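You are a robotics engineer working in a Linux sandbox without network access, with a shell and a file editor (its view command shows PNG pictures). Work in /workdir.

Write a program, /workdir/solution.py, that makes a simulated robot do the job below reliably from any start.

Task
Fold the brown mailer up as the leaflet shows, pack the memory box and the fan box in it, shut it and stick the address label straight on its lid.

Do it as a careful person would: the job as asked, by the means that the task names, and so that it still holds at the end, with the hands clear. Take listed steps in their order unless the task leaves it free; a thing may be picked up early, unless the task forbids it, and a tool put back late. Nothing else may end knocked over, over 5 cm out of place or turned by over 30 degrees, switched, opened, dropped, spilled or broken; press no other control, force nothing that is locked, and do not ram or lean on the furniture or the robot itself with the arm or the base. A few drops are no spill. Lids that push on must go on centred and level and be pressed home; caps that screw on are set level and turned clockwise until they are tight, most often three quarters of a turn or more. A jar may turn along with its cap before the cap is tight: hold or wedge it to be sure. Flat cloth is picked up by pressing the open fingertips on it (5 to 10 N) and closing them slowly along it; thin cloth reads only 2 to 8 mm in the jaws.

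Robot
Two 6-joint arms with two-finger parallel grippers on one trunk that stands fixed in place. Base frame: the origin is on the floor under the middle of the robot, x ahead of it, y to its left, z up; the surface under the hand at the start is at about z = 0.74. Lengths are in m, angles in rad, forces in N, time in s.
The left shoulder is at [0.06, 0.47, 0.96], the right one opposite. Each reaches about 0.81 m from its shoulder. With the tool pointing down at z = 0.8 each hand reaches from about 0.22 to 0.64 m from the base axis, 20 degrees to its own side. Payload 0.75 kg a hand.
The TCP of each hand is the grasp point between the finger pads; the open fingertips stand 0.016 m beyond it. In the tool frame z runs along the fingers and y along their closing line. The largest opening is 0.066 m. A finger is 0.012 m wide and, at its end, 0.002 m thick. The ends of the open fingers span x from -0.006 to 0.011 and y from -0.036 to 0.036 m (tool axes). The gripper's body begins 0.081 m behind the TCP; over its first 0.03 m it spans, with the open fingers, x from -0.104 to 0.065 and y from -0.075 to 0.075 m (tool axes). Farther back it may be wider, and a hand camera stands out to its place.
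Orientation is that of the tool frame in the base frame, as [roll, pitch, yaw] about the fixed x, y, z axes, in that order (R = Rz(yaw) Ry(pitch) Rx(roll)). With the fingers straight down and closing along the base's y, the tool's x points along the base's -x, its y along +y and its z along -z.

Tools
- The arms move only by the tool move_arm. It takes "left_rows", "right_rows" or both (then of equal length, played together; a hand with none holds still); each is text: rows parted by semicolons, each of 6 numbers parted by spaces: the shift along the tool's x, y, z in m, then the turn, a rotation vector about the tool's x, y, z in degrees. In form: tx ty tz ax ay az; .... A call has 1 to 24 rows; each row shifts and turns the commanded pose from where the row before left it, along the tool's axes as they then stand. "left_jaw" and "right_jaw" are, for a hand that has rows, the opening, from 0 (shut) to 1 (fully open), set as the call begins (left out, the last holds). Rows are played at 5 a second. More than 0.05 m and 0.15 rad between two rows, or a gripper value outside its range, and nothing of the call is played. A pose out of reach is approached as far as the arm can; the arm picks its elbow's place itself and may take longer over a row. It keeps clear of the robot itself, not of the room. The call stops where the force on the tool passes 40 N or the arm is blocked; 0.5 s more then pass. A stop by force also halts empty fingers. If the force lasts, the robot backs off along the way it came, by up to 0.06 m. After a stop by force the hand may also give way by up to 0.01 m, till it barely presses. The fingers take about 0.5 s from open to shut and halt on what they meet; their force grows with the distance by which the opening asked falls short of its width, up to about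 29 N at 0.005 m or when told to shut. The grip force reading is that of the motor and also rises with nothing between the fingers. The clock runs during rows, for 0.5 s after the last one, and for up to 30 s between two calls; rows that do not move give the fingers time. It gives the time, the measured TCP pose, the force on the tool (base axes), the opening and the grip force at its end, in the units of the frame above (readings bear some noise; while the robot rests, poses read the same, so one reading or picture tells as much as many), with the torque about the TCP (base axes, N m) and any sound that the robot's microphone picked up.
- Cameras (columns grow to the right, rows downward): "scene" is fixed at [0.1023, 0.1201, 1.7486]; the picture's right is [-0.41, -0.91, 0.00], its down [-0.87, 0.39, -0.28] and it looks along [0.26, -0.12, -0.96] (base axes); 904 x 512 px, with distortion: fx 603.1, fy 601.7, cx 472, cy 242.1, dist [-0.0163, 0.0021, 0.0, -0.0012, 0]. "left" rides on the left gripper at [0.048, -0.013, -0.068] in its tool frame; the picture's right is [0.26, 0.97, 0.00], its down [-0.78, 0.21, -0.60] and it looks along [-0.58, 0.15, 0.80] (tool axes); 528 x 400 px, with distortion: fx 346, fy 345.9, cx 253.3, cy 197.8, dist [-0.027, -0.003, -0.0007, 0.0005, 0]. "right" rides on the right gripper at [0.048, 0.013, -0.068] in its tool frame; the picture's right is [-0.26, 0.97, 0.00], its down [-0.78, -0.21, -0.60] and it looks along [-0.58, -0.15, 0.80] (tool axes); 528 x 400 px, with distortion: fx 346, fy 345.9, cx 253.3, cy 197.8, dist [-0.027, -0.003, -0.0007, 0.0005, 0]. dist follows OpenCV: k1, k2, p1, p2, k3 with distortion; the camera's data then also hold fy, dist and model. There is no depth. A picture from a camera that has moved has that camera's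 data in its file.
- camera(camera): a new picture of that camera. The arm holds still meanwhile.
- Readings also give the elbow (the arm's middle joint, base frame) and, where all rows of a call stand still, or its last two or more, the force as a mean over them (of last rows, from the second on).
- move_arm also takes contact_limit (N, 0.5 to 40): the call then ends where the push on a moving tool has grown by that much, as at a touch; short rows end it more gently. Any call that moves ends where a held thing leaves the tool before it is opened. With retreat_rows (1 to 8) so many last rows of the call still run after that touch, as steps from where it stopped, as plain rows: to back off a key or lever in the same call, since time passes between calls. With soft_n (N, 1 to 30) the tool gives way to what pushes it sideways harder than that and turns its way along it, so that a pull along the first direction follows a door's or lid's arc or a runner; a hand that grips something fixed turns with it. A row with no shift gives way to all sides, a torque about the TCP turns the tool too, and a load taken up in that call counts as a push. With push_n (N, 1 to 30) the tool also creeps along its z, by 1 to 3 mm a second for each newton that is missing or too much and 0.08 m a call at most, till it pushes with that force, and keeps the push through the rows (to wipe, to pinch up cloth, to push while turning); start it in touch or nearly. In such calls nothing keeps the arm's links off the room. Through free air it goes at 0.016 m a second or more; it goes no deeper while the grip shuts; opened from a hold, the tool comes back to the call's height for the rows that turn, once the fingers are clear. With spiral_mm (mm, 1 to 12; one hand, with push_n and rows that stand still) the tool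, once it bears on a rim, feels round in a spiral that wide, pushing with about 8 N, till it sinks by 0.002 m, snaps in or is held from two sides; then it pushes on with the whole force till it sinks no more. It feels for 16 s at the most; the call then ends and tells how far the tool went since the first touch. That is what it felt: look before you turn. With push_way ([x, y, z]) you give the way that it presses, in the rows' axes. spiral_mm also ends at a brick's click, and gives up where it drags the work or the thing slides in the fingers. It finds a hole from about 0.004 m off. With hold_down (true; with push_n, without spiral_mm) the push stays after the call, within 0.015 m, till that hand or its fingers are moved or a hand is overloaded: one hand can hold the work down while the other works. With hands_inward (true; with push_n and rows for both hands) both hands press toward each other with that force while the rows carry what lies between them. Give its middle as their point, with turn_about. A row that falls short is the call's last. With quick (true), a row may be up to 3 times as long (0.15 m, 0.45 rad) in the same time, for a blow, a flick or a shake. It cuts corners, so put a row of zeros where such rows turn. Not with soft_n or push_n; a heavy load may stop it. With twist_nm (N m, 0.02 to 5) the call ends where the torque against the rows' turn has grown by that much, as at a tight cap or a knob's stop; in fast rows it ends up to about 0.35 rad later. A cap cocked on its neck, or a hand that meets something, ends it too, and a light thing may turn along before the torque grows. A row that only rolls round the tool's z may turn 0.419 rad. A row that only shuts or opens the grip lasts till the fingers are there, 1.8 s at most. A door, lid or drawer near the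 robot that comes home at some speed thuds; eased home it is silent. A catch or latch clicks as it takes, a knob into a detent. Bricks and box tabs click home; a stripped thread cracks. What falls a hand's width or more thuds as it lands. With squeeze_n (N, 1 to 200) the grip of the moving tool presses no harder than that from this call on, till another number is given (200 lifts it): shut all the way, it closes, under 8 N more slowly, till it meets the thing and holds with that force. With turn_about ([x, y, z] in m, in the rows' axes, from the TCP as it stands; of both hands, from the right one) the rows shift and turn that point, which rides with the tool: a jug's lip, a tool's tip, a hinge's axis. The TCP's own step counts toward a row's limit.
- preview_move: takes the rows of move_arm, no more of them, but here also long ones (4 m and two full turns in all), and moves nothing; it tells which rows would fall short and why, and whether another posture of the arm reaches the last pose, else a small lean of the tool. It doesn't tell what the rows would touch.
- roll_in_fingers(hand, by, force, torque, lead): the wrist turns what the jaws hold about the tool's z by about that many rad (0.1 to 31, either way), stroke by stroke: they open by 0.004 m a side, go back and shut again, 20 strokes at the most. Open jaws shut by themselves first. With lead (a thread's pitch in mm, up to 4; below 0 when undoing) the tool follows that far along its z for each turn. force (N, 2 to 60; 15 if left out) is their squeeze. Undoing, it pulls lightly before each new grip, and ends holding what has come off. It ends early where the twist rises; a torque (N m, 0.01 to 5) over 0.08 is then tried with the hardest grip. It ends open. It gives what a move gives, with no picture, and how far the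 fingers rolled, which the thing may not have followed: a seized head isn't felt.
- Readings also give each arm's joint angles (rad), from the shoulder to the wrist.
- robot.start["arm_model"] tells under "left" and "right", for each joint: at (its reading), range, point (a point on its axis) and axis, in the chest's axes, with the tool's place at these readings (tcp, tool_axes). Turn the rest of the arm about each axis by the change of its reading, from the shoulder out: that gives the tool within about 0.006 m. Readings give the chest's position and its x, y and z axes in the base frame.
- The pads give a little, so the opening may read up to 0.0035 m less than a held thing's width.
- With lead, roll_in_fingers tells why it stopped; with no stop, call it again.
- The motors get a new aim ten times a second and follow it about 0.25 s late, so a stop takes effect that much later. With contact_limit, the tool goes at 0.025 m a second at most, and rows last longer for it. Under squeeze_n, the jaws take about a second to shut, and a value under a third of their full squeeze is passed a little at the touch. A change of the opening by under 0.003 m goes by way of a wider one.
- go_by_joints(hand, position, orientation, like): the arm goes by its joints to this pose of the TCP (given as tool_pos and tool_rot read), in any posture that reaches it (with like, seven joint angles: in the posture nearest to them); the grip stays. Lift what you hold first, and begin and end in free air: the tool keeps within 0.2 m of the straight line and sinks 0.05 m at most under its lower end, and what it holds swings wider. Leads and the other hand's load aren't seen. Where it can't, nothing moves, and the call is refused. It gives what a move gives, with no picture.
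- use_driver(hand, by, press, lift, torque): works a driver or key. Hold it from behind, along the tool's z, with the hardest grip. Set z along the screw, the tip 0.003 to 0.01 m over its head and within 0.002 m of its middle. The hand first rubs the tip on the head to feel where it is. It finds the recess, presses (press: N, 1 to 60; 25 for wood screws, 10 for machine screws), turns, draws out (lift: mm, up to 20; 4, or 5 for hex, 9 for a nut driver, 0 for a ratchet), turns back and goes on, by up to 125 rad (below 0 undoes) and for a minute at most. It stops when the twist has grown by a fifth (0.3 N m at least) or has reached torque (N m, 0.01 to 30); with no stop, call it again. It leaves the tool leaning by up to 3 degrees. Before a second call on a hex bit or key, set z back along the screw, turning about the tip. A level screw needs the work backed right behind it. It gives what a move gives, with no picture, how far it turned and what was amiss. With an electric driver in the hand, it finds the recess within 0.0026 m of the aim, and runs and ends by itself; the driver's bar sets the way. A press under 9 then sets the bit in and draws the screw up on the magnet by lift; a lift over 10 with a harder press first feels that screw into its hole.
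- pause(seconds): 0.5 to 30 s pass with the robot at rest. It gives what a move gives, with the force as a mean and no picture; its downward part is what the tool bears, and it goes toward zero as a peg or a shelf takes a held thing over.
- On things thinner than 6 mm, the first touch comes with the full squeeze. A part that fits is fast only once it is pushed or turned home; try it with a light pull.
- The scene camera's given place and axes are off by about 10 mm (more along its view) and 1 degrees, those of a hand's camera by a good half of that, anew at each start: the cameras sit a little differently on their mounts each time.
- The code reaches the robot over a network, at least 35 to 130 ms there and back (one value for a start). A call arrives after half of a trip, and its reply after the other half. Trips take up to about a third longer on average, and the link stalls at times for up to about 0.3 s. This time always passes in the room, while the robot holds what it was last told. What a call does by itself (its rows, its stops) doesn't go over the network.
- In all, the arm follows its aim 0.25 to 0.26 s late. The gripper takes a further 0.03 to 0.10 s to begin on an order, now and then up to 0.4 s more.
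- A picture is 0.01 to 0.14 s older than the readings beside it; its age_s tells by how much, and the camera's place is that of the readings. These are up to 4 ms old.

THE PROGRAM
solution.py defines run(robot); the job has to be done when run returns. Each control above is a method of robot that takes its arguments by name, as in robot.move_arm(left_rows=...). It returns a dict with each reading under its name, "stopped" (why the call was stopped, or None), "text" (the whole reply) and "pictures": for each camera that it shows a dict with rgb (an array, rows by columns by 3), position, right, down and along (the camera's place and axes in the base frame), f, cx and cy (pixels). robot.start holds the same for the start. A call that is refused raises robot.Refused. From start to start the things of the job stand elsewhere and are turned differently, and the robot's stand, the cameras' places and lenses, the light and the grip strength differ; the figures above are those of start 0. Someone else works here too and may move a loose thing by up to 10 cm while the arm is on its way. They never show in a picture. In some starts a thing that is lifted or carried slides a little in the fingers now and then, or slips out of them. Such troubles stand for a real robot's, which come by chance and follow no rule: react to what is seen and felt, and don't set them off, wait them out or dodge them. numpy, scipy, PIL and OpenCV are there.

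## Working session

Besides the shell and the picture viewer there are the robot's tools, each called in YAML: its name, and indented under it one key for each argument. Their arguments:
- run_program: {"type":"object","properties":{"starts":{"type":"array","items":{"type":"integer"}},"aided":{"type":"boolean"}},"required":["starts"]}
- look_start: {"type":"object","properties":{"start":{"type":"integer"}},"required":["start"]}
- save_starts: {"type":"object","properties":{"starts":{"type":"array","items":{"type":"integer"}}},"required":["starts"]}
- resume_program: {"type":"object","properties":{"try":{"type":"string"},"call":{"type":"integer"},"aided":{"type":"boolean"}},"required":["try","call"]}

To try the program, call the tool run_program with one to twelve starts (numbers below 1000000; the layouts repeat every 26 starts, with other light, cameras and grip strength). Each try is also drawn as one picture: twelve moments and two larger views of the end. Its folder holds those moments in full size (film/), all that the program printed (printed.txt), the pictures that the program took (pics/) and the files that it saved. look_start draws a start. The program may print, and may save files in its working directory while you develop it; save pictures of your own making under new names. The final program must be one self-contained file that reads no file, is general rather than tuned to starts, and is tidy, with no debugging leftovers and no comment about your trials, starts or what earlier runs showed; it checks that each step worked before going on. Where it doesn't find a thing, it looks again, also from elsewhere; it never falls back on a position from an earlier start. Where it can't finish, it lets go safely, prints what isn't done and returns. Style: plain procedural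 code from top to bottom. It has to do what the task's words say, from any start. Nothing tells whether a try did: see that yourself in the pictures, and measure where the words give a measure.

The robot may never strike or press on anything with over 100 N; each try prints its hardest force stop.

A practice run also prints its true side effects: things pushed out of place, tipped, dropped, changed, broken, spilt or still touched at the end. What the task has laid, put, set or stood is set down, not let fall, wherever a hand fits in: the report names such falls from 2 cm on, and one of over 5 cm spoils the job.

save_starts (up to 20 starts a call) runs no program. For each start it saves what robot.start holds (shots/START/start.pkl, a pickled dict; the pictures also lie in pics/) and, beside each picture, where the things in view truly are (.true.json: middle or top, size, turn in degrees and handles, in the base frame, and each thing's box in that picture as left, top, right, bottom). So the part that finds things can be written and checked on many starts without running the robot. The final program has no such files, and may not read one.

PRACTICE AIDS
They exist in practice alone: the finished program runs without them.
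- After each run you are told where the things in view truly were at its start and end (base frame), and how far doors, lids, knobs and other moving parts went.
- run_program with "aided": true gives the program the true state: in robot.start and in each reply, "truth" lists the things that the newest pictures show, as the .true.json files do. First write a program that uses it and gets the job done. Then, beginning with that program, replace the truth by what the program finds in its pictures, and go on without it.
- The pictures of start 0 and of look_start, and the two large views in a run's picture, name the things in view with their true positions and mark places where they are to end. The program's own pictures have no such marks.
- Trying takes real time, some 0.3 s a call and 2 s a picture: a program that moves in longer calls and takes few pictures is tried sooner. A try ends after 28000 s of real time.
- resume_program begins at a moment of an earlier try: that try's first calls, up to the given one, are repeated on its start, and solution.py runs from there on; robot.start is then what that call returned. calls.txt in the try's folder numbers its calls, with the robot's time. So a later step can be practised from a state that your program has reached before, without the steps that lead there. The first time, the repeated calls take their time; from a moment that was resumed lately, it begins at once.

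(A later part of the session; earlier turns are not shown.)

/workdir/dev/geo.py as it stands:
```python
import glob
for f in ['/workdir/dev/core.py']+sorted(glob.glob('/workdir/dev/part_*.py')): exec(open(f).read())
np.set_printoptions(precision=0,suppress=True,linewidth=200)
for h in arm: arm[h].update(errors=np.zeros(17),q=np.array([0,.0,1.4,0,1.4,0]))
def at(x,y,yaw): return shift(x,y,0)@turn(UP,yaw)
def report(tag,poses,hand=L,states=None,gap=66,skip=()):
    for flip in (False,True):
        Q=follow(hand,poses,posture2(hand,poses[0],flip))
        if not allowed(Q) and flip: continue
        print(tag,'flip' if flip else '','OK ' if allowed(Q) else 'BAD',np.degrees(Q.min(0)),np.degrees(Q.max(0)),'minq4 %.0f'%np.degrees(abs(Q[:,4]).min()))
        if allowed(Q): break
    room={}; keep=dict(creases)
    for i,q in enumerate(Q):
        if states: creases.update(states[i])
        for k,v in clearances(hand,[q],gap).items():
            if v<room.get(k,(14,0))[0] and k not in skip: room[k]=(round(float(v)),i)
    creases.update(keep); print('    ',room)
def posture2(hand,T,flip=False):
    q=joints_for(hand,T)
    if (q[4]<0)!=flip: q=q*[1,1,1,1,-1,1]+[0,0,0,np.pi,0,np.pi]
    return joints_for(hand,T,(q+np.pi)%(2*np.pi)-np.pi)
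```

```bash
cd /workdir/dev; cat part_2travel.py part_3see.py
```

```text
# ---------------------------------------------------------------- keeping clear

def skin(*spans):
    grid = np.stack(np.meshgrid(*[np.linspace(a, b, (b - a) // 17 + 2) for a, b in spans]), -1).reshape(-1, 3)
    return grid[np.any([np.isin(grid[:, i], span) for i, span in enumerate(spans)], axis=0)]


FINGER = np.array([(a * (5.2 + 0.34 * d), b * (2.3 + 0.26 * d), -d)
                   for d in np.linspace(0, 77, 8) for a in (-1, 0, 1) for b in (0, 1)])
HOUSING = np.vstack([skin((-18, 12), (-75, 75), (-127, -98)), skin((25, 62), (-31, 31), (-117, -83)),
                     skin((-119, -30), (-25, 25), (-157, -112)), skin((-33, 27), (-40, 40), (-240, -127))])
TUBE = solid(oblong(-22, 22, -25, 25), *range(-300, 1, 20))
PLATFORM_EDGE, PLATFORM_TOP = 175, 93


def arm_points(hand, q, gap):
    T = true_pose(hand, q)
    finger = FINGER + (0, gap / 2, 0)
    wrist = apply(T, (0, 0, -HAND - TIP[2, 3]))
    fore = about_z(SIDE[hand] * q[0]) @ about_y(q[1] + q[2])
    return np.vstack([apply(T, np.vstack([finger, finger * (1, -1, 1), HOUSING, arm[hand]['load']])), wrist + TUBE @ fore.T])


def hull(points):
    return np.unique(ConvexHull(points).equations.round(5), axis=0)


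def outside(points, planes):
    """How far points lie outside a convex body."""
    return (planes[:, :3] @ points.T + planes[:, 3:]).max(0)


BODIES = {name: hull(slab) for name, slab in SLABS.items()}

# Until the leaflet is found, the hands keep out of all the room where it can stand; left of the table they stay high.
obstacles = {'leaflet': hull(np.r_[solid(oblong(460, 900, -420, 200), 0), solid(oblong(595, 900, -420, 200), 270)]),
             'beyond': hull(solid(oblong(380, 900, 600, 900), 0, 120))}


def off_own_arm(hand, q, points):
    """How far a hand stays from its arm's base and upper link."""
    points = points[:-len(TUBE)] - SHOULDER[hand]
    link = (about_z(SIDE[hand] * q[0]) @ about_y(q[1]))[:, 2]
    return min(np.linalg.norm(points - np.outer(np.clip(points @ link, 0, 300), link), axis=1).min() - 60,
               np.linalg.norm(np.maximum(points, (-np.inf, -np.inf, 0)), axis=1).min() - 95)


def clearances(hand, joints, gap=66):
    """The room that is left between an arm at these joint angles and each thing around it."""
    shapes = [arm_points(hand, q, gap) for q in joints]
    points = np.vstack(shapes)
    other = cKDTree(arm_points(OTHER[hand], arm[OTHER[hand]]['q'], 66))
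    room = {'table': points[:, 2].min(),
            'platform': np.hypot(np.maximum(points[:, 0] - PLATFORM_EDGE, 0),
                                 np.maximum(points[:, 2] - PLATFORM_TOP, 0)).min() - 12,
            'own arm': min(off_own_arm(hand, q, shape) for q, shape in zip(joints, shapes)),
            'other arm': other.query(points[::3], distance_upper_bound=70)[0].min() - 35}
    points = points[points[:, 2] < max(300, room['table'] + 1)]
    for name, planes in obstacles.items():
        room[name] = outside(points, planes).min()
    for name, planes in BODIES.items():
        room[name] = outside(points, planes @ inv(placed(name))).min() + 1.5
    return room


def ease(hand, poses, gap=66, touched=()):
    """The least of all margins, in degrees or mm, with which a hand goes through these poses."""
    joints = follow(hand, poses, posture(hand, *poses))
    if slack(joints) < 0:
        return slack(joints) - 100
    rooms = clearances(hand, joints, gap)
    return min(slack(joints), 3 * rooms.pop('table') + 25, *(rooms[name] for name in rooms if name not in touched))


def span(first, last):
    return np.abs((last - first) * [4, 4, 3, 2, 2, 1]).max()


def squared(waypoints):
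    """The same way, but the wrist bends through straight while the other joints stand still."""
    way = [waypoints[0]]
    for a, b in zip(waypoints, waypoints[1:]):
        if a[4] * b[4] < 0:
            straight = a + (b - a) * a[4] / (a[4] - b[4])
            way += [straight + np.eye(6)[4] * 0.2 * np.sign(q[4]) for q in (a, b)]
        if span(a, b) > 1e-3 or len(way) == 1:
            way.append(b)
    return way


def clear_way(hand, waypoints, margin):
    waypoints = squared(waypoints)
    joints = np.vstack([np.linspace(a, b, int(span(a, b) / 0.1) + 2) for a, b in zip(waypoints, waypoints[1:])])
    return allowed(joints) and all(room >= margin[name] for part in (joints[::4], joints)
                                   for name, room in clearances(hand, part).items())


def ways_out(hand, q):
    """Chains of joint angles that lead from a pose back along the fingers, then up and toward the shoulder."""
    chains = []
    for back in (0, 70):
        P = true_pose(hand, q) @ shift(0, 0, -back)
        for height, draw in [(0, 0)] + [(h, d) for h in (70, 130, 200, 280, 340) for d in (0, 0.2, 0.4)]:
            if draw or height == 0 or height > P[2, 3]:
                over = make(draw * (SHOULDER[hand] - P[:3, 3]) * (1, 1, 0) + max(0, height - P[2, 3]) * UP) @ P
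                chain = np.clip(follow(hand, [P, over], q), LOW + 0.05, HIGH - 0.05)
                if chain[:, 2].min() > min(q[2] - 0.03, 1):
                    chains.append([q, *chain])
    return chains


def find_way(hand, start, goal, wanted=18):
    margin = {name: min(wanted, room - 3) for name, room in clearances(hand, [start, goal]).items()}
    chains = ways_out(hand, start), ways_out(hand, goal)
    is_clear = lru_cache(maxsize=None)(lambda end, i: clear_way(hand, chains[end][i], margin))
    ways = sorted(((a + b[::-1], i, j) for i, a in enumerate(chains[0]) for j, b in enumerate(chains[1])),
                  key=lambda way: sum(map(span, way[0], way[0][1:])))
    open_ways = []
    for way, i, j in ways:
        if is_clear(0, i) and is_clear(1, j):
            open_ways.append(way)
            if (len(open_ways) < 60 or len(open_ways) % 7 == 0) and clear_way(hand, way[2:4], margin):
                return way
    for way in open_ways[::5]:
        for lean in (-0.3, -0.7):
            high = [np.r_[q[0], lean, 1.7, q[3:]] for q in way[2:4]]
            if clear_way(hand, [way[2], *high, way[3]], margin):
                return way[:3] + high + way[3:]
    if wanted > 6:
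        return find_way(hand, start, goal, 6)
    raise Failed('the %s hand finds no free way' % hand)


def travel(hand, T, jaw=None, ahead=()):
    """Brings a hand through free air to a pose, over or around what stands in the way."""
    if not arm[hand]['exact']:
        reset(hand)
    goal = posture(hand, T, *ahead)
    for _ in range(3):
        way = squared(find_way(hand, arm[hand]['q'], goal))
        play({hand: np.array(way[1:])}, None if jaw is None else {hand: jaw}, {hand: 0 * UP})
        if span(arm[hand]['q'], goal) < 0.1:
            return
    raise Failed('the %s wrist does not turn over' % hand)


PARKED = {L: tool((320, 500, 230), 180), R: tool((310, -360, 200), 200)}


def park(hand):
    if span(arm[hand]['q'], posture(hand, PARKED[hand])) > 0.2:
        travel(hand, PARKED[hand])


def back_off(hand):
    """Lets go, and draws the fingers back as far as the arm allows."""
    arm[hand]['load'] = np.zeros((0, 3))
    for _ in range(2):
        with suppress(Failed):
            arm[hand]['q'] = np.clip(arm[hand]['q'], LOW + 0.02, HIGH - 0.02)
            move(hand, aim(hand), aim(hand), jaw=width(hand) + 18, press=0 * UP, squeeze_n=200)
            ways = [above(behind(aim(hand), back), up) for back, up in ((70, 10), (40, 30), (10, 50))]
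            move(hand, max(ways, key=lambda T: min(ease(hand, [T], 66, PANELS), 3)), step=12)
            return


# ---------------------------------------------------------------- seeing

def project(view, T, points):
    p = apply(T, points)
    return p[:, :2] / np.maximum(p[:, 2:], 8) @ view['lens'][:2, :2] + view['lens'][:2, 2]


def fill(image, pixels, value):
    cv2.fillConvexPoly(image, cv2.convexHull(np.int32(np.rint(16 * pixels))), value, shift=4)


def camera(view, errors=None):
    return true_pose(view['hand'], view['q'], errors) @ mount(view['hand'], errors)


def develop(hand, picture):
    """A picture as warmth (red over blue) and whiteness, both as logarithms, and where no arm hides it."""
    lens = np.array([[picture['f'], 0, picture['cx']], [0, picture['fy'], picture['cy']], [0, 0, 1]])
    rgb = cv2.undistort(np.float32(picture['rgb']), lens, np.array(picture['dist'], float))
    red, _, blue = cv2.split(np.log(cv2.GaussianBlur(rgb, (0, 0), 0.7) + 2))
    view = {'hand': hand, 'lens': lens, 'colour': np.dstack([red - blue, np.minimum(red, blue)]),
            'q': backward(hand, stated_pose(picture) @ inv(arm[hand]['mount']), read_joints(hand))}
    seen = np.ones(red.shape, np.uint8)
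    for sign in (1, -1):
        fill(seen, project(view, inv(mount(hand)), (FINGER + (0, width(hand) / 2, 0)) * (1, sign, 1)), 0)
    other = apply(inv(camera(view)), arm_points(OTHER[hand], read_joints(OTHER[hand]), width(OTHER[hand])))
    for pixel, depth in zip(project(view, np.eye(4), other), other[:, 2]):
        if depth > 30:
            cv2.circle(seen, (int(pixel[0]), int(pixel[1])), int(12 * lens[0, 0] / depth), 0, -1)
    margin = 21 if 'warmth' in mailer else 41
    view['seen'] = np.float32(cv2.erode(seen, np.ones((margin, margin), np.uint8)))
    return view


# How things look from above: the height of their top, the likeness that counts as finding them,
# and patches with their warmth and whiteness over those of the table.
LOOKS = {
    'blank': (3, 0, [(outline, 0.5, 0) for *_, outline in PANELS.values()]),
    'table': (0, 0.35, [(oblong(-255, 255, -480, 480), -0.3, 0.4)]),
    'leaflet': (0, 0.3, [(oblong(-210, 210, 0, 70), 0, 0.4)]),
    'memory box': (17, 0.45, [(oblong(-70, 70, -10, 23), -1.4, -1.2), (oblong(-70, 70, -23, -10), 0, 0.3),
                              (oblong(-62, 26, 1, 12), -0.7, -0.4)]),
    'fan box': (22, 0.47, [(oblong(-47.5, -35, -26, 26), 1.8, -1.5), (oblong(-35, 47.5, -26, 26), 0.1, 0.6)]),
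    'feeder': (75, 0.55, [(oblong(-38, 38, -57, 57), 0, 0.7), (oblong(-26, 26, -46, -24), 0, 0.3)]),
    'label': (0, 0.4, [(oblong(-38, 38, -57, 57), -0.5, 0.7), (oblong(-26, 26, -46, -24), -0.5, 0.3)])}


def contrast(colour, seen):
    def blur(image):
        return cv2.GaussianBlur(image, (0, 0), 2.5)

    seen = np.dstack([seen, seen])
    return np.tanh((colour - blur(colour * seen) / (blur(seen) + 1e-4)) * np.float32([4, 6])) * seen


def match(views, name, near, reach, turns, cell):
    """Slides and turns a thing's look over the views, laid flat around a pose. Gives the likeness and the pose."""
    height, _, patches = LOOKS[name]
    r = int(max(np.hypot(*corner) for outline, *_ in patches for corner in outline) / cell) + 6
    n = r + int(reach / cell)
    drawing = np.zeros((10 * r + 5, 10 * r + 5, 2), np.float32)
    for outline, *colour in patches:
        fill(drawing, 5 * (np.array(outline) / cell + r) + 2, colour)
    drawing = cv2.resize(drawing, (2 * r + 1,) * 2, interpolation=cv2.INTER_AREA)
    drawing = contrast(drawing, np.ones_like(drawing[..., 0]))
    flat, count = 0, 0
    for view in views:
        warp = view['lens'] @ (inv(camera(view)) @ near @ shift(-n * cell, -n * cell, height))[:3, [0, 1, 3]]
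        colour, seen = (cv2.warpPerspective(view[key], warp * (cell, cell, 1), (2 * n + 1,) * 2,
                                            flags=cv2.WARP_INVERSE_MAP + cv2.INTER_LINEAR) for key in ('colour', 'seen'))
        seen = np.float32(seen > 0.99)
        flat, count = flat + contrast(colour, seen), count + seen
    flat /= np.maximum(count, 1)[..., None]
    found = []
    for angle in turns:
        turned = cv2.warpAffine(drawing, cv2.getRotationMatrix2D((r, r), -float(angle), 1), (2 * r + 1,) * 2)
        _, score, _, place = cv2.minMaxLoc(cv2.matchTemplate(flat, turned, cv2.TM_CCORR))
        found.append((score / np.linalg.norm(turned) / np.linalg.norm(drawing), *(np.array(place) + r - n) * cell, angle))
    score, *place = max(found)
    return score, near @ spot(*place)


def search(views, name, near, reach, swing=180):
    score, rough = match(views, name, near, reach, np.arange(-swing, swing + 1, 6), 3)
    return score, match(views, name, rough, 9, np.arange(-6, 6.1, 0.5), 1)[1]


def rim(outline):
    """Points along a panel's edges, with the way that leads out of it."""
    points = []
    for a, b in zip(solid(outline, 0), np.roll(solid(outline, 0), -1, 0)):
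        points += [(a + t * unit(b - a), np.cross(unit(b - a), UP)) for t in np.arange(2, np.linalg.norm(b - a) - 1, 4)]
    return np.array([(p, out) for p, out in points if abs(p[0]) < 233 or not 18 < abs(p[1]) < 41]).transpose(1, 0, 2)


RIMS = {name: rim(outline) for name, (*_, outline) in PANELS.items()}
BLANK = np.vstack([points[::3] for points, _ in RIMS.values()])


def silhouette(view, T, angles):
    mask = np.zeros_like(view['seen'])
    for name in PANELS:
        fill(mask, project(view, T @ panel(angles, name), SLABS[name]), 1)
    return mask


def sample(image, pixels, order=1):
    return map_coordinates(image, [pixels[..., 1], pixels[..., 0]], order=order)


def edges(view, T, angles, reach):
    """Pairs points on the outline of the mailer, at T in the camera's frame, with the strongest edge of card nearby."""
    mask, pairs = silhouette(view, T, angles), []
    steps = np.arange(-reach - 1.5, reach + 1.6, 0.25)
    view['sought'] = 0
    for name, (points, out) in RIMS.items():
        P = T @ panel(angles, name)
        across = (project(view, P, points + np.cross(UP, out)) - project(view, P, points)) @ [[0, -1], [1, 0]]
        across /= np.linalg.norm(across, axis=1)[:, None] + 1e-9
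        across, points = np.r_[across, -across], np.r_[points, points]
        upper = ((project(view, P, points + UP) - project(view, P, points)) * across).sum(1) > 0
        points = points + 3 * UP * upper[:, None]
        pixels = project(view, P, points)[:, None]
        free = ((sample(mask, pixels + across[:, None] * [[2.5], [5]], 0).max(1) == 0)
                & (sample(view['seen'], pixels + across[:, None] * steps[[0, -1], None], 0).min(1) > 0))
        points, across = points[free], across[free]
        lines = pixels[free] + across[:, None] * steps[:, None]
        warmth = sample(view['colour'][..., 0], lines)
        drop = warmth[:, :-12] - warmth[:, 12:] + warmth[:, 3:-9] - warmth[:, 9:-3]
        good = drop.max(1) > 0.2
        pairs.append((name, points[good], across[good], lines[good, 6 + drop[good].argmax(1)]))
        view['sought'] += len(points)
    return pairs


def misfit(view, T, angles, pairs):
    return np.concatenate([((project(view, T @ panel(angles, name), points) - found) * across).sum(1)
                           for name, points, across, found in pairs])


# ---------------------------------------------------------------- choosing where to look from

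dice = np.random.default_rng(0)


def gaze(hand, eye, ray, roll):
    """The hand's pose with its camera at eye and the ray in the part of the picture that the fingers leave free."""
    C = tool(eye, roll, np.degrees(np.arccos(-unit(ray)[2])), heading(ray))
    return C @ turn((1, 0, 0), -8) @ turn((0, 1, 0), 3 * SIDE[hand]) @ inv(mount(hand))


def in_sight(hand, T, points):
    p = apply(inv(T @ mount(hand)), points)
    x, y = (p[:, :2] / np.maximum(p[:, 2:], 1)).T
    return np.mean((np.abs(x) < 0.7) & (np.abs(y) < 0.54) & ((y < -0.22 - 0.25 * SIDE[hand] * x) | (np.abs(x) < 0.27)))


def viewpoints(hand, points, distances, tilt, count):
    """Poses in free air, with their joint angles, from which most of the points can be seen."""
    target, found = (points.min(0) + points.max(0)) / 2, []
    lean, toward = tilt * dice.random(30000) ** 0.6, dice.uniform(0, 360, 30000)
    eyes = target + np.c_[sin(lean) * cos(toward), sin(lean) * sin(toward), cos(lean)] * dice.uniform(*distances, (30000, 1))
    for eye in eyes[np.linalg.norm(eyes - SHOULDER[hand], axis=1) < 660][:3000]:
        T = gaze(hand, eye, target - eye, dice.uniform(0, 360))
        q = joints_for(hand, T, np.array([0, 0, 1.4, 0, 1.4, 0]))
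        if slack(q[None]) > 10 and q[4] > 0.3 and q[2] < 2.55 and T[2, 3] > 120:
            found.append((in_sight(hand, T, points) + 0.2 * dice.random(), T, q))
            if len(found) == 4 * count:
                break
    found.sort(key=lambda entry: -entry[0])
    return list(islice(((T, q) for _, T, q in found if min(clearances(hand, [q]).values()) > 30), count))


def picture(hand):
    wait(0.5)
    return develop(hand, now['robot'].camera(camera=hand)['pictures'][hand])


def view_from(hand, T):
    with suppress(Failed):
        travel(hand, T, 66)
    return picture(hand)


def view_of(hand, points, distances, tilt):
    for lean in (0, 15, 30, 45):
        options = viewpoints(hand, points, np.add(distances, (0, 2 * lean)), tilt + lean, 10)
        if options:
            return view_from(hand, min(options, key=lambda option: span(option[1], arm[hand]['q']))[0])
    raise Failed('the %s hand finds no place to look from' % hand)


# ---------------------------------------------------------------- following the mailer

def shrunk(view):
    """A view at a third of its size, with how much each pixel speaks for card."""
    card = np.clip((0.22 - np.abs(view['colour'][..., 0] - mailer['warmth'])) / 0.08, -1, 1) * view['seen']
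    small = {key: cv2.blur(image, (3, 3))[::3, ::3].copy() for key, image in (('card', card), ('seen', view['seen']))}
    return dict(small, lens=view['lens'] / [[3], [3], [1]], inverse=inv(camera(view)))


def state_of(x):
    return mailer['pose'] @ spot(*x[:3]), {name: creases[name] + change for name, change in zip(PANELS, x[3:])}


def changes(loose):
    return np.eye(3 + len(PANELS))[[0, 1, 2] + [3 + list(PANELS).index(name) for name in loose]] * np.r_[
        1, 1, 0.5, np.full(len(PANELS), 1.5)]


def rough_fit(views, loose, starts):
    """The change of the mailer's place and loose creases with which it covers the most card in the views."""
    views, moves = [shrunk(view) for view in views], changes(loose)

    @lru_cache(maxsize=None)
    def overlap(*x):
        M, angles = state_of(x)
        return sum(np.vdot(silhouette(view, view['inverse'] @ M, angles), view['card'])
                   for view in views) - 0.3 * np.abs(x[3:]).sum()

    def best(options):
        return max(options, key=lambda x: overlap(*x))

    def scan(x):
        for change in moves[3:]:
            x = best(x + change * k for k in range(-96, 97, 6))
        return x

    def climb(x):
        for step in (24, 12, 6, 3):
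            for _ in range(8):
                last = x
                for change in step * moves:
                    x = best([x, x + change, x - change])
                if x is last:
                    break
        return x

    return climb(scan(best([climb(scan(starts[0])), *map(climb, starts)])))


def track(views, loose, far=False):
    """Fits the mailer to the views; gives the share of its outline that agrees with them, its pose and its angles."""
    starts = [np.zeros(3 + len(PANELS))]
    starts += [np.r_[dice.uniform(-90, 90, 2), yaw, np.zeros(len(PANELS))] for yaw in range(-180, 180, 30) if far]
    x = rough_fit(views, loose, starts)
    spread = np.r_[300, 300, 300, [25 if name in loose else 1.5 for name in PANELS]]
    first, inverses = x, [inv(camera(view)) for view in views]
    for reach in (9, 5, 3, 2):
        def residuals(x):
            M, angles = state_of(x)
            return np.concatenate([misfit(view, C @ M, angles, found) for view, C, found in zip(views, inverses, pairs)])

        M, angles = state_of(x)
        pairs = [edges(view, C @ M, angles, reach) for view, C in zip(views, inverses)]
        x = least_squares(lambda x: np.r_[residuals(x), (x - first) / spread], x, loss='soft_l1', f_scale=reach / 6,
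                          max_nfev=5).x
    return np.sum(np.abs(residuals(x)) < 1.5) / (30 + sum(view['sought'] for view in views)), *state_of(x)


def telling_views(loose):
    """Two poses, well apart, from which changes of the mailer's place and loose creases alter its outline most."""
    points = np.vstack([apply(placed(name), SLABS[name]) for name in PANELS])
    distance = 150 + 0.45 * np.linalg.norm(np.ptp(points, axis=0))
    options, gains, rays = viewpoints(L, points, (distance - 80, distance + 20), 45, 30), [], []
    if len(options) < 2:
        raise Failed('there is no place to look at the mailer from')
    for T, _ in options:
        masks = [silhouette(mailer['frame'], inv(T @ mount(L)) @ M, angles) * mailer['frame']['seen']
                 for M, angles in map(state_of, [np.zeros(3 + len(PANELS)), *(6 * changes(loose))])]
        gains.append(np.array([np.abs(mask - masks[0]).sum() for mask in masks[1:]]))
        rays.append((T @ mount(L))[:3, 2])

    def worth(pair):
        i, j = pair
        way = span(arm[L]['q'], options[i][1]) + span(options[i][1], options[j][1])
        return np.log(gains[i] + gains[j] + 8).sum() + 3 * min(np.linalg.norm(rays[i] - rays[j]), 0.7) - 0.12 * way

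    return [options[i][0] for i in max(permutations(range(len(options)), 2), key=worth)]


def look(*loose):
    """Brings the mailer's pose and creases up to date; the loose ones may be anywhere."""
    for attempt, enough in enumerate((0.6, 0.55, 0.45, 0.35)):
        agreement, pose, angles = track([view_from(L, T) for T in telling_views(loose)], loose, attempt > 0)
        if agreement > enough:
            mailer['pose'] = pose
            creases.update(angles)
            return
        loose = list(dict.fromkeys([*loose, 'back', 'front', 'left outer', 'right outer']))
    raise Failed('the mailer is not seen')


@contextmanager
def attempt(*loose):
    """One try at something. If it goes wrong the hands back off. A look then tells what became of the named panels."""
    now['tries'] -= 1
    if now['tries'] < 0:
        raise Failed('it did not work in several tries')
    try:
        yield
    except Failed as trouble:
        print('Trying again:', trouble)
        back_off(L)
        if 'holding' not in now:
            back_off(R)
    if loose:
        look(*[name for name in loose if name != 'floor'])
```

```bash
cd /workdir/dev; cat part_6erect.py
```

```text
# ---------------------------------------------------------------- holding and moving the mailer

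ON_FLAP, ON_LEFT_WALL, ON_RIGHT_WALL, BY_RIGHT_WALL = (203, -5, 6), (-80, -5, 74), (81, -8, 74), (87, -10, 75)
RIGHT_OUT, TIPPING, PACKING = spot(385, 270, 68), spot(400, 280, 105), spot(375, 235, -97)


def lies_at(place):
    return apart(mailer['pose'], place) < 18 and askew(mailer['pose'], place) < 8


def slope(name):
    return np.degrees(np.arccos(np.clip(panel(creases, name)[2, 2], -1, 1)))


def let_up():
    if now.pop('holding', False):
        move(R, above(aim(R), 25), step=8, press=0 * UP)


def stand_back():
    let_up()
    park(R)


def hold_down(point):
    """The right hand presses on the flat flap or lays its fingers across a finished wall."""
    p = apply(mailer['pose'], point)
    way = heading(p - SHOULDER[R])
    T = max((tool(p, way + 180, tilt, way) for tilt in ((25, 33, 42) if point == ON_FLAP else (64, 69, 74))),
            key=lambda T: slack(posture(R, T)[None]))
    if now.get('holding') != point or apart(aim(R), T) > (20 if point == ON_FLAP else 5):
        let_up()
        if clearances(R, [posture(R, T)])['other arm'] < 20 and width(L) > 10:
            park(L)
        travel(R, above(T, 30), {ON_FLAP: 66, ON_LEFT_WALL: 50}.get(point, 60))
        now['holding'] = point
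        move(R, T, step=8)
    if not arm[R]['press'].any():
        bear(R, 18)
        tell('held', [R])


def carry(*places):
    hold = inv(mailer['pose']) @ aim(L)
    try:
        move(L, *[T @ hold for T in through([mailer['pose'], *places], 12, 4)])
    finally:
        mailer['pose'] = level(aim(L) @ inv(hold))


def drag(place):
    T, way = mailer['pose'] @ tool((0, 40, 3), -90), (place - mailer['pose'])[:3, 3]
    travel(L, above(T, 20), 66)
    move(L, T, step=6)
    bear(L, 14)
    move(L, T, press=7 * unit(way) - 14 * UP)
    move(L, make(way) @ T, step=8)
    bear(L, 0)
    move(L, above(aim(L), 40))
    mailer['pose'] = place


def carry_by_front(hand_up, *places):
    stand_back()
    hold = mailer['pose'] @ crease('front', 86) @ bite(-35, -95, 90, hand_up)
    travel(L, behind(hold, 55), 56)
    move(L, hold, step=15)
    grip(L, 0)
    carry(*places)
    grip(L, 20)
    move(L, behind(aim(L), 60))


def take_left_wall():
    stand_back()
    hold = mailer['pose'] @ tool((-90, -8, 45), 90, 10, 90)
    travel(L, behind(hold, 45), 30)
    move(L, hold, step=12)
    if grip(L, 0) < 4:
        raise Failed('the side wall is not in the hand')


def leave_left_wall():
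    grip(L, 26)
    move(L, behind(aim(L), 50))


def turn_right_side_out():
    while not lies_at(RIGHT_OUT):
        with attempt('floor'):
            take_left_wall()
            yaw = heading(mailer['pose'][:, 0]) % 360
            places = [mailer['pose'], *[spot(440, 350, via) for via in (210, 150) if via < yaw], RIGHT_OUT]
            carry(*[above(T, 4) for T in places], RIGHT_OUT)
            leave_left_wall()


def turn_for_packing():
    while not lies_at(PACKING):
        with attempt('floor'):
            yaw = heading(mailer['pose'][:, 0]) % 360
            if yaw < 215:
                carry_by_front(-1, *[spot(390, 340, via) for via in (110, 215) if via > yaw], PACKING)
            else:
                take_left_wall()
                carry(PACKING)
                leave_left_wall()


# ---------------------------------------------------------------- the front and back walls

# For the flaps that are raised from flat: a point of the free edge, its distance from the crease, the hand's roll.
FLAPS = {'front': ((-35, -124.5, 0), 68, 180), 'left inner': ((-234, 0, 0), 67, -90)}


def pinch(name, gap, tilt, angle=0):
    edge, length, roll = FLAPS[name]
    out = np.array([cos(PANELS[name][2]), sin(PANELS[name][2]), 0])
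    return (make(gap * out) @ turn(np.cross(out, UP), angle, edge - length * out + 1.5 * UP)
            @ turn(np.cross(out, UP), tilt, edge) @ tool(edge - 33 * out, roll))


def start_flap(name):
    """Raises a flat flap: one finger bears on it by the crease while the other clamps its free edge."""
    M = mailer['pose']
    inward = -M[:3, :3] @ (cos(PANELS[name][2]), sin(PANELS[name][2]), 0)
    beside, set_on = M @ pinch(name, 5, -6), M @ pinch(name, -2, -2.2)
    travel(L, above(beside, 30), 66)
    move(L, above(beside, 6), step=10)
    move(L, above(beside, -0.7), step=3)
    settle(L, above(M @ pinch(name, -2, -6), -0.3), 1.2, (1, 1, 0))
    tell('slid' + tips(L), [L])
    move(L, set_on, angle=2, press=2 * inward - 3 * UP)
    move(L, set_on, set_on, press=5 * inward - 22 * UP)
    tell('pressed' + tips(L), [L])
    grip(L, 50, squeeze_n=9)
    tell('pinched' + tips(L), [L])
    move(L, *[M @ pinch(name, -2, -2.2, a) for a in np.linspace(3, 55, 9)], press=-10 * UP)
    tell('raised', [L])
    wait(3)
    move(L, aim(L), aim(L), jaw=66, squeeze_n=200, press=0 * UP)
    move(L, behind(aim(L), 35))
    creases[name] = 24


def catching(name, first, twist):
    """The poses and gaps with which closing jaws draw a half-raised flap up into line with the hand."""
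    _, _, roll = FLAPS[name]
    edge, length, tilt = ((-35, -124.5, 0), 68, 25) if name == 'front' else ((-234, -15, 0), 69, 35)
    way = PANELS[name][2]
    out, depth, poses, gaps = np.array([cos(way), sin(way), 0]), 19 / cos(tilt), [], []
    for angle in np.linspace(first, 90 - tilt, 8):
        lip = apply(turn(np.cross(out, UP), angle, edge - length * out + 1.5 * UP), edge)
        gaps.append((depth * cos(tilt + angle) + 3) / sin(tilt + angle))
        poses.append(tool(lip, roll, tilt, way + 180) @ shift(0, sin(way - roll) * gaps[-1] / 2, depth)
                     @ turn((0, 1, 0), twist))
    return poses, gaps


def catch(name, twist=-28, ahead=()):
    poses, gaps = catching(name, max(slope(name), 20), twist)
    poses = [mailer['pose'] @ T for T in poses]
    travel(L, above(behind(poses[0], 35), 10), gaps[0] + 18, ahead)
    move(L, behind(poses[0], 30), poses[0], step=10)
    move(L, *poses, jaw=0)
    tell('caught', [L])


def flat_place(x):
    """A place for the flat blank at which the left hand has just room at the table's end."""
    return spot(x, min(things['table'][1, 3] + 218, 355), -90)


def left_out():
    y = min(things['table'][1, 3] + 186, 290)
    return spot(412, y, heading((412, y, 0) - SHOULDER[L]) - 90)


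def front_course(place, twist):
    """The poses of the hand that catches the front wall at a place, sets it upright and carries the blank by it."""
    first, *_, caught = catching('front', 20, twist)[0]
    upright = crease('front', 25) @ caught
    stops = [place @ T for T in (above(behind(first, 35), 10), first, caught, upright)]
    return stops[:1] + through([*stops, flat_place(410) @ upright], 60, 7) + [flat_place(410) @ crease('front', 58) @ upright]


def front_twist(place):
    """The margin with which the front wall can be caught, and the twist that keeps the wrist off straight meanwhile."""
    return max((min(ease(L, front_course(place, twist), 45, [*PANELS, *BOXES, 'other arm']), 12) - 0.25 * abs(twist), twist)
               for twist in (0, 8, -8, 15, -15))


def starting_place():
    """Where the left hand can best get at the front flap, with the least dragging."""
    def worth(place):
        poses = [place @ pinch('front', 0, 0, angle) for angle in (0, 28, 55)]
        room = outside(apply(place, BLANK), obstacles['leaflet']).min() - 12 * (place is not M)
        margin = min(ease(L, poses, 66, [*PANELS, *BOXES, 'other arm']), room)
        return min(margin, front_twist(place)[0] if margin > 0 else -50) - 0.04 * apart(place, M) - 2 * (place is not M)

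    M = mailer['pose']
    others = [spot(x, flat_place(x)[1, 3] + y, heading(M[:, 0])) for x in range(390, 480, 20) for y in range(-60, 61, 30)]
    return max([M, *others], key=worth)


def blank_route(first, last):
    """Straight, shifting first or turning first, whichever keeps the blank off the leaflet."""
    def room(route):
        points = np.vstack([apply(T, BLANK) for T in through([first, *route], 20, 6)])
        return round(min(outside(points, obstacles['leaflet']).min(), 25))

    return max([last], [make(last[:3, 3], first[:3, :3]), last], [make(first[:3, 3], last[:3, :3]), last], key=room)


def make_room():
    """Lays a box aside if the blank would push it, or if the folded tray would bar the way to it."""
    first = starting_place()
    legs = [([mailer['pose'], first], {}),
            ([first, *blank_route(first, flat_place(410)), flat_place(380)], {'front': 90}),
            ([flat_place(380), left_out()], {'front': 90, 'back': 90})]
    swept = cKDTree(np.vstack([apply(T @ panel({**FLAT, **angles}, name), RIMS[name][0][::3])
                               for stops, angles in legs for T in through(stops, 15, 4) for name in PANELS]))

    def suits(name, pose, margin):
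        return (swept.query(apply(pose, SHAPES[name]))[0].min() > margin
                and (grasps(R, name, pose, TILTS, SLANTS) or grasps(L, name, pose, (0,), SLANTS[:1])))

    for name in sorted(BOXES, key=lambda name: things[name][1, 3]):
        while not suits(name, things[name], 15):
            hands = (L, R) if things[name][1, 3] > 40 else (R, L)
            with attempt():
                if not any(shift_box(hand, name, lambda place: suits(name, place, 22)) for hand in hands):
                    break
    park(R)


def crease_front():
    def swing(first, last, count):
        move(L, *[mailer['pose'] @ crease('front', angle) @ hold for angle in np.linspace(first, last, count)])

    _, twist = front_twist(mailer['pose'])
    catch('front', twist, front_course(mailer['pose'], twist))
    hold = inv(mailer['pose'] @ crease('front', 65)) @ aim(L)
    swing(70, 90, 5)
    carry(*blank_route(mailer['pose'], flat_place(410)))
    swing(95, 151, 12)
    tell('crease', [L])
    wait(9)
    swing(143, 87, 11)
    grip(L, 20)
    move(L, behind(aim(L), 45))
    creases['front'] = 88


def fold_front():
    while creases['front'] < 72:
        with attempt('front'):
            if creases['front'] > 12:
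                crease_front()
            elif (place := starting_place()) is mailer['pose']:
                start_flap('front')
            else:
                drag(place)


def start_back():
    """Tips the floor up by the left flap, so that the table folds the back wall."""
    stand_back()
    catch('left inner')
    place = flat_place(380)
    carry(place)
    hold = inv(place) @ aim(L)
    path = [above(place @ crease('back', -angle) @ hold, 3) for angle in np.linspace(0, 76, 14)]
    move(L, *path)
    tell('pitched', [L])
    wait(6)
    move(L, *path[::-1], place @ hold)
    creases.update({'back': 40, 'left inner': 30})
    hold_down(ON_FLAP)
    grip(L, 24)
    move(L, behind(aim(L), 50))


def crease_back():
    """The shut fingers push the lid over by its wing, then bear on the back wall itself."""
    def by_wing(angle):
        steep = max(104.5, angle)
        edge = apply(panel({**creases, 'back': angle}, 'left wing'), (-116, 216.5, 0))
        return mailer['pose'] @ tool(edge + (0, 2.3 - 20 * cos(steep), -20 * sin(steep)), 0, 18, 0)

    def on(u, v, angle):
        return mailer['pose'] @ tool(apply(crease('back', angle), (u, v, 0)) + (0, 2.3, 0), 0, 18, 0)

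    hold_down(ON_FLAP)
    first = make(12 * mailer['pose'][:3, 1]) @ by_wing(creases['back'])
    travel(L, above(first, 40), 0)
    move(L, first, *[by_wing(angle) for angle in np.linspace(creases['back'], 142, 20)])
    move(L, on(-70, 175, 142), on(-50, 117, 143), step=12)
    move(L, on(-50, 117, 147), step=2, press=-3 * UP)
    tell('back', [L, R])
    wait(10)
    move(L, on(-50, 117, 140), step=3, press=0 * UP)
    move(L, on(-70, 175, 140), by_wing(140), step=20)
    move(L, *[by_wing(angle) for angle in np.linspace(135, 72, 10)])
    creases['back'] = 88
    move(L, behind(aim(L), 50))


def fold_back():
    while creases['back'] < 72:
        with attempt('back', 'left inner'):
            if creases['back'] > 18:
                crease_back()
            elif slope('left inner') > 14:
                start_back()
            else:
                start_flap('left inner')


# ---------------------------------------------------------------- the ears and the side walls

# For each ear: the point that is pushed, and the hand's tilt, heading and roll at each of
# the SWING angles, such that only the fingertips touch the card.
SWING = (-28, 18, 62, 105, 146)
PUSHES = {
    'left front ear': ((-133, -74), (36, 39, 41, 43, 48), (72, 58, 40, 20, 0), (235, 222, 207, 192, 176)),
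    'left back ear': ((-133, 74), (43, 45, 43, 42, 41), (-56, -35, -10, 8, 24), (150, 160, 172, 187, 200)),
    'right front ear': ((133, -74), (22, 36, 40, 40, 48), (125, 162, 165, 165, 178), (60, 60, 60, 60, 70)),
    'right back ear': ((133, 74), (50, 50, 50, 48, 41), (225, 210, 180, 150, 123), (160, 138, 102, 82, 80))}


def push_round(name):
    """Pushes an ear so far past square that it springs back to square."""
    def at(angle):
        tip = apply(panel({**creases, 'front': 90, 'back': 90, name: angle}, name), (*point, -4))
        tilt, toward, roll = (np.interp(angle, SWING, values) for values in turns)
        return mailer['pose'] @ tool(tip, roll, tilt, toward)

    point, *turns = PUSHES[name]
    path = [at(angle) for angle in np.linspace(creases[name] - 16, 149, 20)]
    travel(L, behind(path[0], 60), 0, path)
    move(L, *path, step=15)
    tell(name, [L])
    wait(8)
    move(L, *[at(angle) for angle in np.linspace(149, 68, 8)])
    move(L, behind(aim(L), 70))
    creases[name] = 87


def fold_left_ears():
    for name, place in (('left back ear', flat_place(380)), ('left front ear', left_out())):
        while creases[name] < 72:
            with attempt(name):
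                if lies_at(place):
                    hold_down(ON_FLAP)
                    push_round(name)
                else:
                    carry_by_front(1, place)


def nudge_walls():
    """Sets the front and back walls upright, so that their ears lie low enough for the side to roll over them."""
    for wall, first, last in (('back', *[tool((-128, v, 140), 110, 35, 8) for v in (108, 52)]),
                              ('front', *[tool((-60, v, 52), 180) for v in (-98, -61)])):
        first, last = mailer['pose'] @ first, mailer['pose'] @ last
        travel(L, behind(first, 25), 0)
        move(L, first, last, last, step=9)
        move(L, first, behind(first, 25))
        creases[wall] = 88


def side_angles(side, lift, curl):
    top = max(0, curl - 40) * 9 / 14
    return {**creases, side + ' outer': lift, side + ' top': top, side + ' inner': curl - top}


def raise_left_side():
    def swing(*stages):
        path = folding('left inner', hold, *[side_angles(L, *stage) for stage in stages])
        move(L, *[mailer['pose'] @ T for T in path])

    catch('left inner')
    hold = inv(mailer['pose'] @ panel(side_angles(L, 0, 55), 'left inner')) @ aim(L)
    swing((0, 55), (45, 60), (90, 40))
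    tell('swung', [L])
    wait(7)
    swing((90, 40), (55, 35))
    grip(L, 24)
    move(L, behind(aim(L), 40))
    creases.update(side_angles(L, 52, 35))


def roll_side(side):
    """Pushes the inner wall over, then down close to its fold; forks the double wall and draws the tabs down."""
    def fork(u, z):
        return mailer['pose'] @ tool((s * u, 0, z), 90, 12, 90)

    def against(lift):
        steep = max(104.5, lift + curl)
        u, _, z = apply(panel({**creases, side + ' outer': lift}, side + ' inner'), (s * 234, 0, 0))
        return fork(s * u - 30 * cos(steep) + 21.3, z - 30 * sin(steep))

    s, first, curl = SIDE[side], creases[side + ' outer'] - 9, creases[side + ' top'] + creases[side + ' inner']
    travel(L, behind(against(first), 50), 38)
    move(L, *[against(lift) for lift in np.linspace(first, 90, 10)], step=12)
    move(L, fork(86, 98), fork(93, 80), fork(96, 62), step=4)
    tell('top', [L])
    move(L, fork(77, 54), fork(77, 21), step=4)
    tell('forked', [L])
    move(L, fork(90, 23), step=3, jaw=0)
    grip(L, 0)
    tell('pinched', [L])
    grip(L, 0, squeeze_n=12)
    move(L, fork(90, 14), step=2, press=-14 * UP)
    tell('drawn', [L])
    move(L, aim(L), aim(L), jaw=22, squeeze_n=200, press=0 * UP)
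    move(L, behind(aim(L), 80))
    creases.update(side_angles(side, 90, 180))


def locked(side):
    """A side wall whose tabs have not caught springs open again."""
    return creases[side + ' outer'] > 80 and creases[side + ' top'] + creases[side + ' inner'] > 150


def fold_left_side():
    while not locked(L):
        with attempt('left outer', 'left inner'):
            hold_down(ON_FLAP)
            if creases['left outer'] > 35:
                roll_side(L)
            elif slope('left inner') > 14:
                nudge_walls()
                raise_left_side()
            else:
                start_flap('left inner')


def fold_right_ears():
    for name in ('right back ear', 'right front ear'):
        while creases[name] < 72:
            turn_right_side_out()
            with attempt(name):
                hold_down(ON_LEFT_WALL)
                push_round(name)


def tip_over():
    """Stands the tray on its open side, so that the table folds that side's outer wall."""
    take_left_wall()
    carry(TIPPING)
    hold = inv(TIPPING) @ aim(L)
    path = [above(TIPPING @ crease('right outer', -angle) @ hold, 2 + angle / 8) for angle in np.linspace(0, 93, 17)]
    move(L, *path)
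    tell('tipped', [L])
    wait(7)
    move(L, *path[::-1], TIPPING @ hold)
    carry(RIGHT_OUT)
    leave_left_wall()
    creases['right outer'] = 48


def fold_right_side():
    while not locked(R):
        turn_right_side_out()
        with attempt('right outer', 'right inner'):
            if creases['right outer'] > 35:
                hold_down(ON_LEFT_WALL)
                roll_side(R)
            else:
                tip_over()
```

```bash
cd /workdir/dev; cat dbg.py part_9run.py b m; cat data.py
```

```text
import pickle, copy, base64, zlib, time, traceback
np.set_printoptions(precision=1, suppress=True, linewidth=250)
MOCK = False; DATA = []; OVERRIDE = True
def log(*a, **k):
    with open('log.txt', 'a') as f: print(*a, file=f, **k)
_print = print
def print(*a, **k): return _print(*a, **k) if k or a[0] == 'FAILED' else log('>>', *a)
def fmt(v): return '(' + ','.join('%.0f' % a for a in v) + ')'
def xyw(T): return '(%.1f,%.1f,%.1f)' % (*T[:2, 3], heading(T[:, 0]))
def short(n): return ''.join(w[0] for w in n.split())
def tell(tag='', hands=(L,)):
    M = inv(mailer['pose'])
    log(f"  #{now.get('calls',0)} {tag}", *[f"{h[0]}{fmt((M @ where(h))[:3,3])}e{fmt(M[:3,:3] @ (where(h) - aim(h))[:3,3])}F{fmt(M[:3,:3] @ force(h))}w{width(h):.1f}" for h in hands])
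def tips(h):
    T = inv(mailer['pose']) @ where(h); return ' tips z %.1f %.1f' % tuple(apply(T, [(0, -width(h) / 2, 0), (0, width(h) / 2, 0)])[:, 2])
def snap(c): return now['robot'].camera(camera=c)
class Counted:
    def __init__(self, robot): self.robot = robot; self.start = robot.start; self.Refused = robot.Refused
    def __getattr__(self, name):
        def call(**k):
            r = getattr(self.robot, name)(**k); now['calls'] = now.get('calls', 0) + 1; now['clock'] = r.get('clock', now.get('clock'))
            for t in r.get('truth') or []: now.setdefault('T', {})[t['name']] = dict(t, at=now['calls'])
            odd = {a: str(v)[:110] for a, v in r.items() if not a.startswith(('left_', 'right_', 'chest', 'stops so', 'stopped in')) and 'allow a turn' not in a and a not in ('text', 'clock', 'pictures', 'truth') and v}
            if odd and name != 'camera': log('  !!', now['calls'], odd)
            return r
        return call
_develop = develop
def develop(hand, picture):
    v = _develop(hand, picture); v['call'] = now.get('calls'); v['pic'] = {k: x for k, x in picture.items() if k != 'rgb'}
    v['reply'] = {k: x for k, x in now['reply'].items() if k.startswith(('left_', 'right_'))}; now['shots'] = now.get('shots', 0) + 1
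    if not MOCK: v['png'] = cv2.imencode('.png', picture['rgb'])[1]
    return v
def keep(kind, views, **k):
    if MOCK: return
    with open('data.pkl', 'ab') as f:
        pickle.dump(dict(k, kind=kind, views=[{a: v[a] for a in ('hand', 'call', 'pic', 'reply', 'png')} if not v.get('kept') else {'call': v['call']} for v in views], arm=arm, T=now.get('T'), G=now.get('G'), calls=now['calls'],
                         mailer={a: b for a, b in mailer.items() if a != 'frame'}, creases=creases, things=things), f)
    for v in views: v['kept'] = True
def true_thing(n):
    t = now['T'][n]; return now.get('G', np.eye(4)) @ spot(t['centre'][0] * 1000, t['centre'][1] * 1000, t['yaw'])
def gauge():
    if 'T' not in now: return
    A, B = [], []
    for n, (_, p, out, o) in PANELS.items():
        t = now['T'].get('brown mailer ' + TRUE.get(n, n))
        if t and 'ear' not in n and 'wing' not in n: A.append((*p, 0)); B.append(np.array(t['pivot'][:2]) * 1000)
    M = true_thing('brown mailer'); x = least_squares(lambda x: (apply(M @ spot(*x), A)[:, :2] - B).ravel(), np.zeros(3)).x
    now['G'] = mailer['pose'] @ inv(M @ spot(*x)); log('gauge', xyw(inv(M @ spot(*x)) @ mailer['pose']), x)
TRUE = {'front': 'front wall', 'back': 'back wall', 'tuck': 'tuck flap'}
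for s in SIDE: TRUE.update({s + ' outer': s + ' outer wall', s + ' inner': s + ' inner wall', s + ' top': s + ' wall top', s + ' wing': s + ' lid wing'})
TNAME = {'feeder': 'address label', 'label': 'address label', 'leaflet': 'mailer leaflet'}
def seen_thing(name, score, pose, views, near=None):
    n = TNAME.get(name, name); keep('thing', views, name=name, score=score, pose=pose, near=near); t = now.get('T', {}).get(n)
    log(f"  #{now['calls']} seen", name, '%.2f' % score, xyw(pose) if near is None else 'off' + xyw(inv(near) @ pose), *(['err', xyw(inv(true_thing(n) @ shift(0, -96 * (name == 'leaflet'), 0)) @ pose), 'z%.0f t%.0f' % (t['centre'][2] * 1000 - 740, t.get('tilt', 0))] if t else []))
_track = track
def track(views, loose, far=False):
    t0 = time.process_time(); a, P, A = _track(views, loose, far); t0 = time.process_time() - t0; TA = {}; D = None
    if 'T' in now:
        TA = {n: t['now'] for n in PANELS for t in [now['T'].get('brown mailer ' + TRUE.get(n, n))] if t and t['at'] >= views[0]['call']}; M = true_thing('brown mailer'); D = inv(M) @ P
    keep('track', views, loose=loose, TA=TA, found=(a, P, A))
    bad = D is not None and (np.hypot(*D[:2, 3]) > 5 or abs(heading(D[:, 0])) > 3 or any(abs(TA[n] - A[n]) > 12 for n in TA) or a < .6)
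    log(f"#{now['calls']} look %.2f %.1fs" % (a, t0), 'moved', xyw(inv(mailer['pose']) @ P), *(['err', xyw(D), 'tilt', now['T']['brown mailer']['tilt']] if D is not None else []),
        *['%s=%.0f' % (short(n), A[n]) + ('/%.0f' % TA[n] if n in TA else '') for n in PANELS if n in loose or abs(TA.get(n, A[n]) - A[n]) > 4 or abs(A[n] - creases[n]) > 4], 'BAD' * bool(bad))
    return (1, M, {**creases, **{n: A[n] for n in loose}, **TA}) if bad and OVERRIDE else (a, P, A)
_play = play
def play(joints, *a, **k):
    for h, Q in joints.items():
        for q in Q:
            if not allowed(q): log('NOT ALLOWED', h, true_pose(h, q)[:3, 3], np.degrees(q)); break
    return _play(joints, *a, **k)
_travel = travel
def travel(hand, T, *a, **k):
    try: return _travel(hand, T, *a, **k)
    except Failed as e:
        q0, q1 = arm[hand]['q'], posture(hand, T); log('NOWAY', e, np.degrees(q0).round(), np.degrees(q1).round(), [{n: round(float(v)) for n, v in clearances(hand, [q]).items() if v < 25} for q in (q0, q1)]); raise
def mark(name):
    now.setdefault('marks', []).append(name); wait(0.5)
    pickle.dump((arm, {k: v for k, v in now.items() if k not in ('robot',)}, mailer, creases, things, obstacles), open(f'state_{name}.pkl', 'wb')); log('MARK', name, now['calls'], 'clock %.0f cpu %.0f pics' % (now['clock'], time.process_time()), now.get('shots'))
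def run(robot):
    begin(Counted(robot))
    if STATE:
        a, n, *rest = pickle.loads(zlib.decompress(base64.b64decode(STATE)))
        for h in arm: arm[h].update(a[h])
        now.update(n)
        for d, e in zip((mailer, creases, things, obstacles), rest): d.update(e)
    for step, _ in STEPS:
        if step.__name__ in now.get('marks', []): continue
        now['tries'] = 9
        try: step()
        except Exception:
            log(''.join(traceback.format_exc().splitlines(True)[3:])[-1500:])
            if MOCK: raise
            print('FAILED', step.__name__)
            snap('scene'); return
        if step.__name__ == 'find_mailer': gauge(); log(*[arm[h]['errors'] / SPREAD for h in arm], mailer['warmth'])
        mark(step.__name__)
        if step.__name__ == LAST: break


# ---------------------------------------------------------------- the job

STEPS = [(find_mailer, 'find the mailer'),
         (find_things, 'find the boxes and the label'),
         (make_room, 'make room for folding'),
         (fold_front, 'fold the front wall'),
         (fold_back, 'fold the back wall'),
         (fold_left_ears, 'fold the left ears'),
         (fold_left_side, 'fold the left side'),
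         (fold_right_ears, 'fold the right ears'),
         (fold_right_side, 'fold the right side'),
         (fold_right_wing, 'fold the right wing'),
         (pack, 'pack the boxes'),
         (shut, 'shut the lid'),
         (push_to_labelling, 'bring the mailer to the label'),
         (stick_label, 'stick the label on')]


def run(robot):
    begin(robot)
    for done, (step, _) in enumerate(STEPS):
        now['tries'] = 12
        try:
            step()
        except (Failed, robot.Refused) as trouble:
            print('Stopped: %s. Not done: %s.' % (trouble, '; '.join(text for _, text in STEPS[done:])))
            for hand in arm:
                take_over(hand)
                back_off(hand)
            break
    for hand in arm:
        with suppress(Failed, robot.Refused):
            park(hand)
#!/bin/bash
# b <last step|-> [mark run...]: builds solution.py for practice
cd /workdir; cat dev/core.py dev/part_*.py dev/dbg.py > solution.py; echo "LAST = '$1'" >> solution.py
python3 - "$2" "$3" >> solution.py <<'P'
import sys,glob,base64,zlib,pickle,os
if sys.argv[1]:
    f=sorted(glob.glob(f'runs/{sys.argv[2]}/state_{sys.argv[1]}.pkl'),key=len)[0]; b=open(f,'rb').read(); print('STATE =',base64.b64encode(zlib.compress(b)))
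    ck=pickle.loads(b)[1]['clock']; rows=[l.split() for l in open(os.path.dirname(f)+'/calls.txt')]; rows=[r for r in rows if r[0].isdigit()]
    print(f,'counter',pickle.loads(b)[1]['calls'],'clock',ck,sorted(rows,key=lambda r:abs(float(r[1])-ck))[:2],file=sys.stderr)
else: print('STATE = None')
P
python3 -c "import ast;ast.parse(open('solution.py').read())"; date +%T
#!/bin/bash
# m "<layouts>" flags
cd /workdir; L=$1; shift; [ "$L" = all ] && L=$(seq 0 25)
for s in $L; do echo $s; done | OMP_NUM_THREADS=1 OPENBLAS_NUM_THREADS=1 xargs -P2 -I{} python3 dev/mock.py {} "$@" | sed 's/mock ok \[\]//; s/ s [0-9]* pics cpu/\//' | cut -c1-420
exec(open('/workdir/dev/geo.py').read())
import pickle,sys,time
np.set_printoptions(precision=1)
def log(*a,**k): pass
def keep(*a,**k): pass
def xyw(T): return '(%.1f,%.1f,%.1f)' % (*T[:2, 3], heading(T[:, 0]))
def short(n): return ''.join(w[0] for w in n.split())
def records(d,kind=None):
    V={}; f=open(d+'/data.pkl','rb')
    while True:
        try: r=pickle.load(f)
        except EOFError: return
        r['views']=[V.setdefault(v['call'],v) for v in r['views']]
        if kind in (None,r['kind']): yield r
def load(r):
    for h in arm: arm[h].update(r['arm'][h])
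    mailer.update(r['mailer']); creases.update(r['creases']); things.update(r['things']); out=[]
    for v in r['views']:
        now['reply']=v['reply']; rgb=cv2.imdecode(v['png'],1); out.append(dict(develop(v['hand'],dict(v['pic'],rgb=rgb)),rgb=rgb,call=v['call']))
    return out
def true_thing(r,n):
    t=r['T'][n]; return r['G']@spot(t['centre'][0]*1000,t['centre'][1]*1000,t['yaw'])
def sheet(tiles,cols,out='/tmp/a.png'):
    tiles=tiles+[0*tiles[0]]*(-len(tiles)%cols); cv2.imwrite(out,np.vstack([np.hstack(tiles[i:i+cols]) for i in range(0,len(tiles),cols)])[...,::-1])
```

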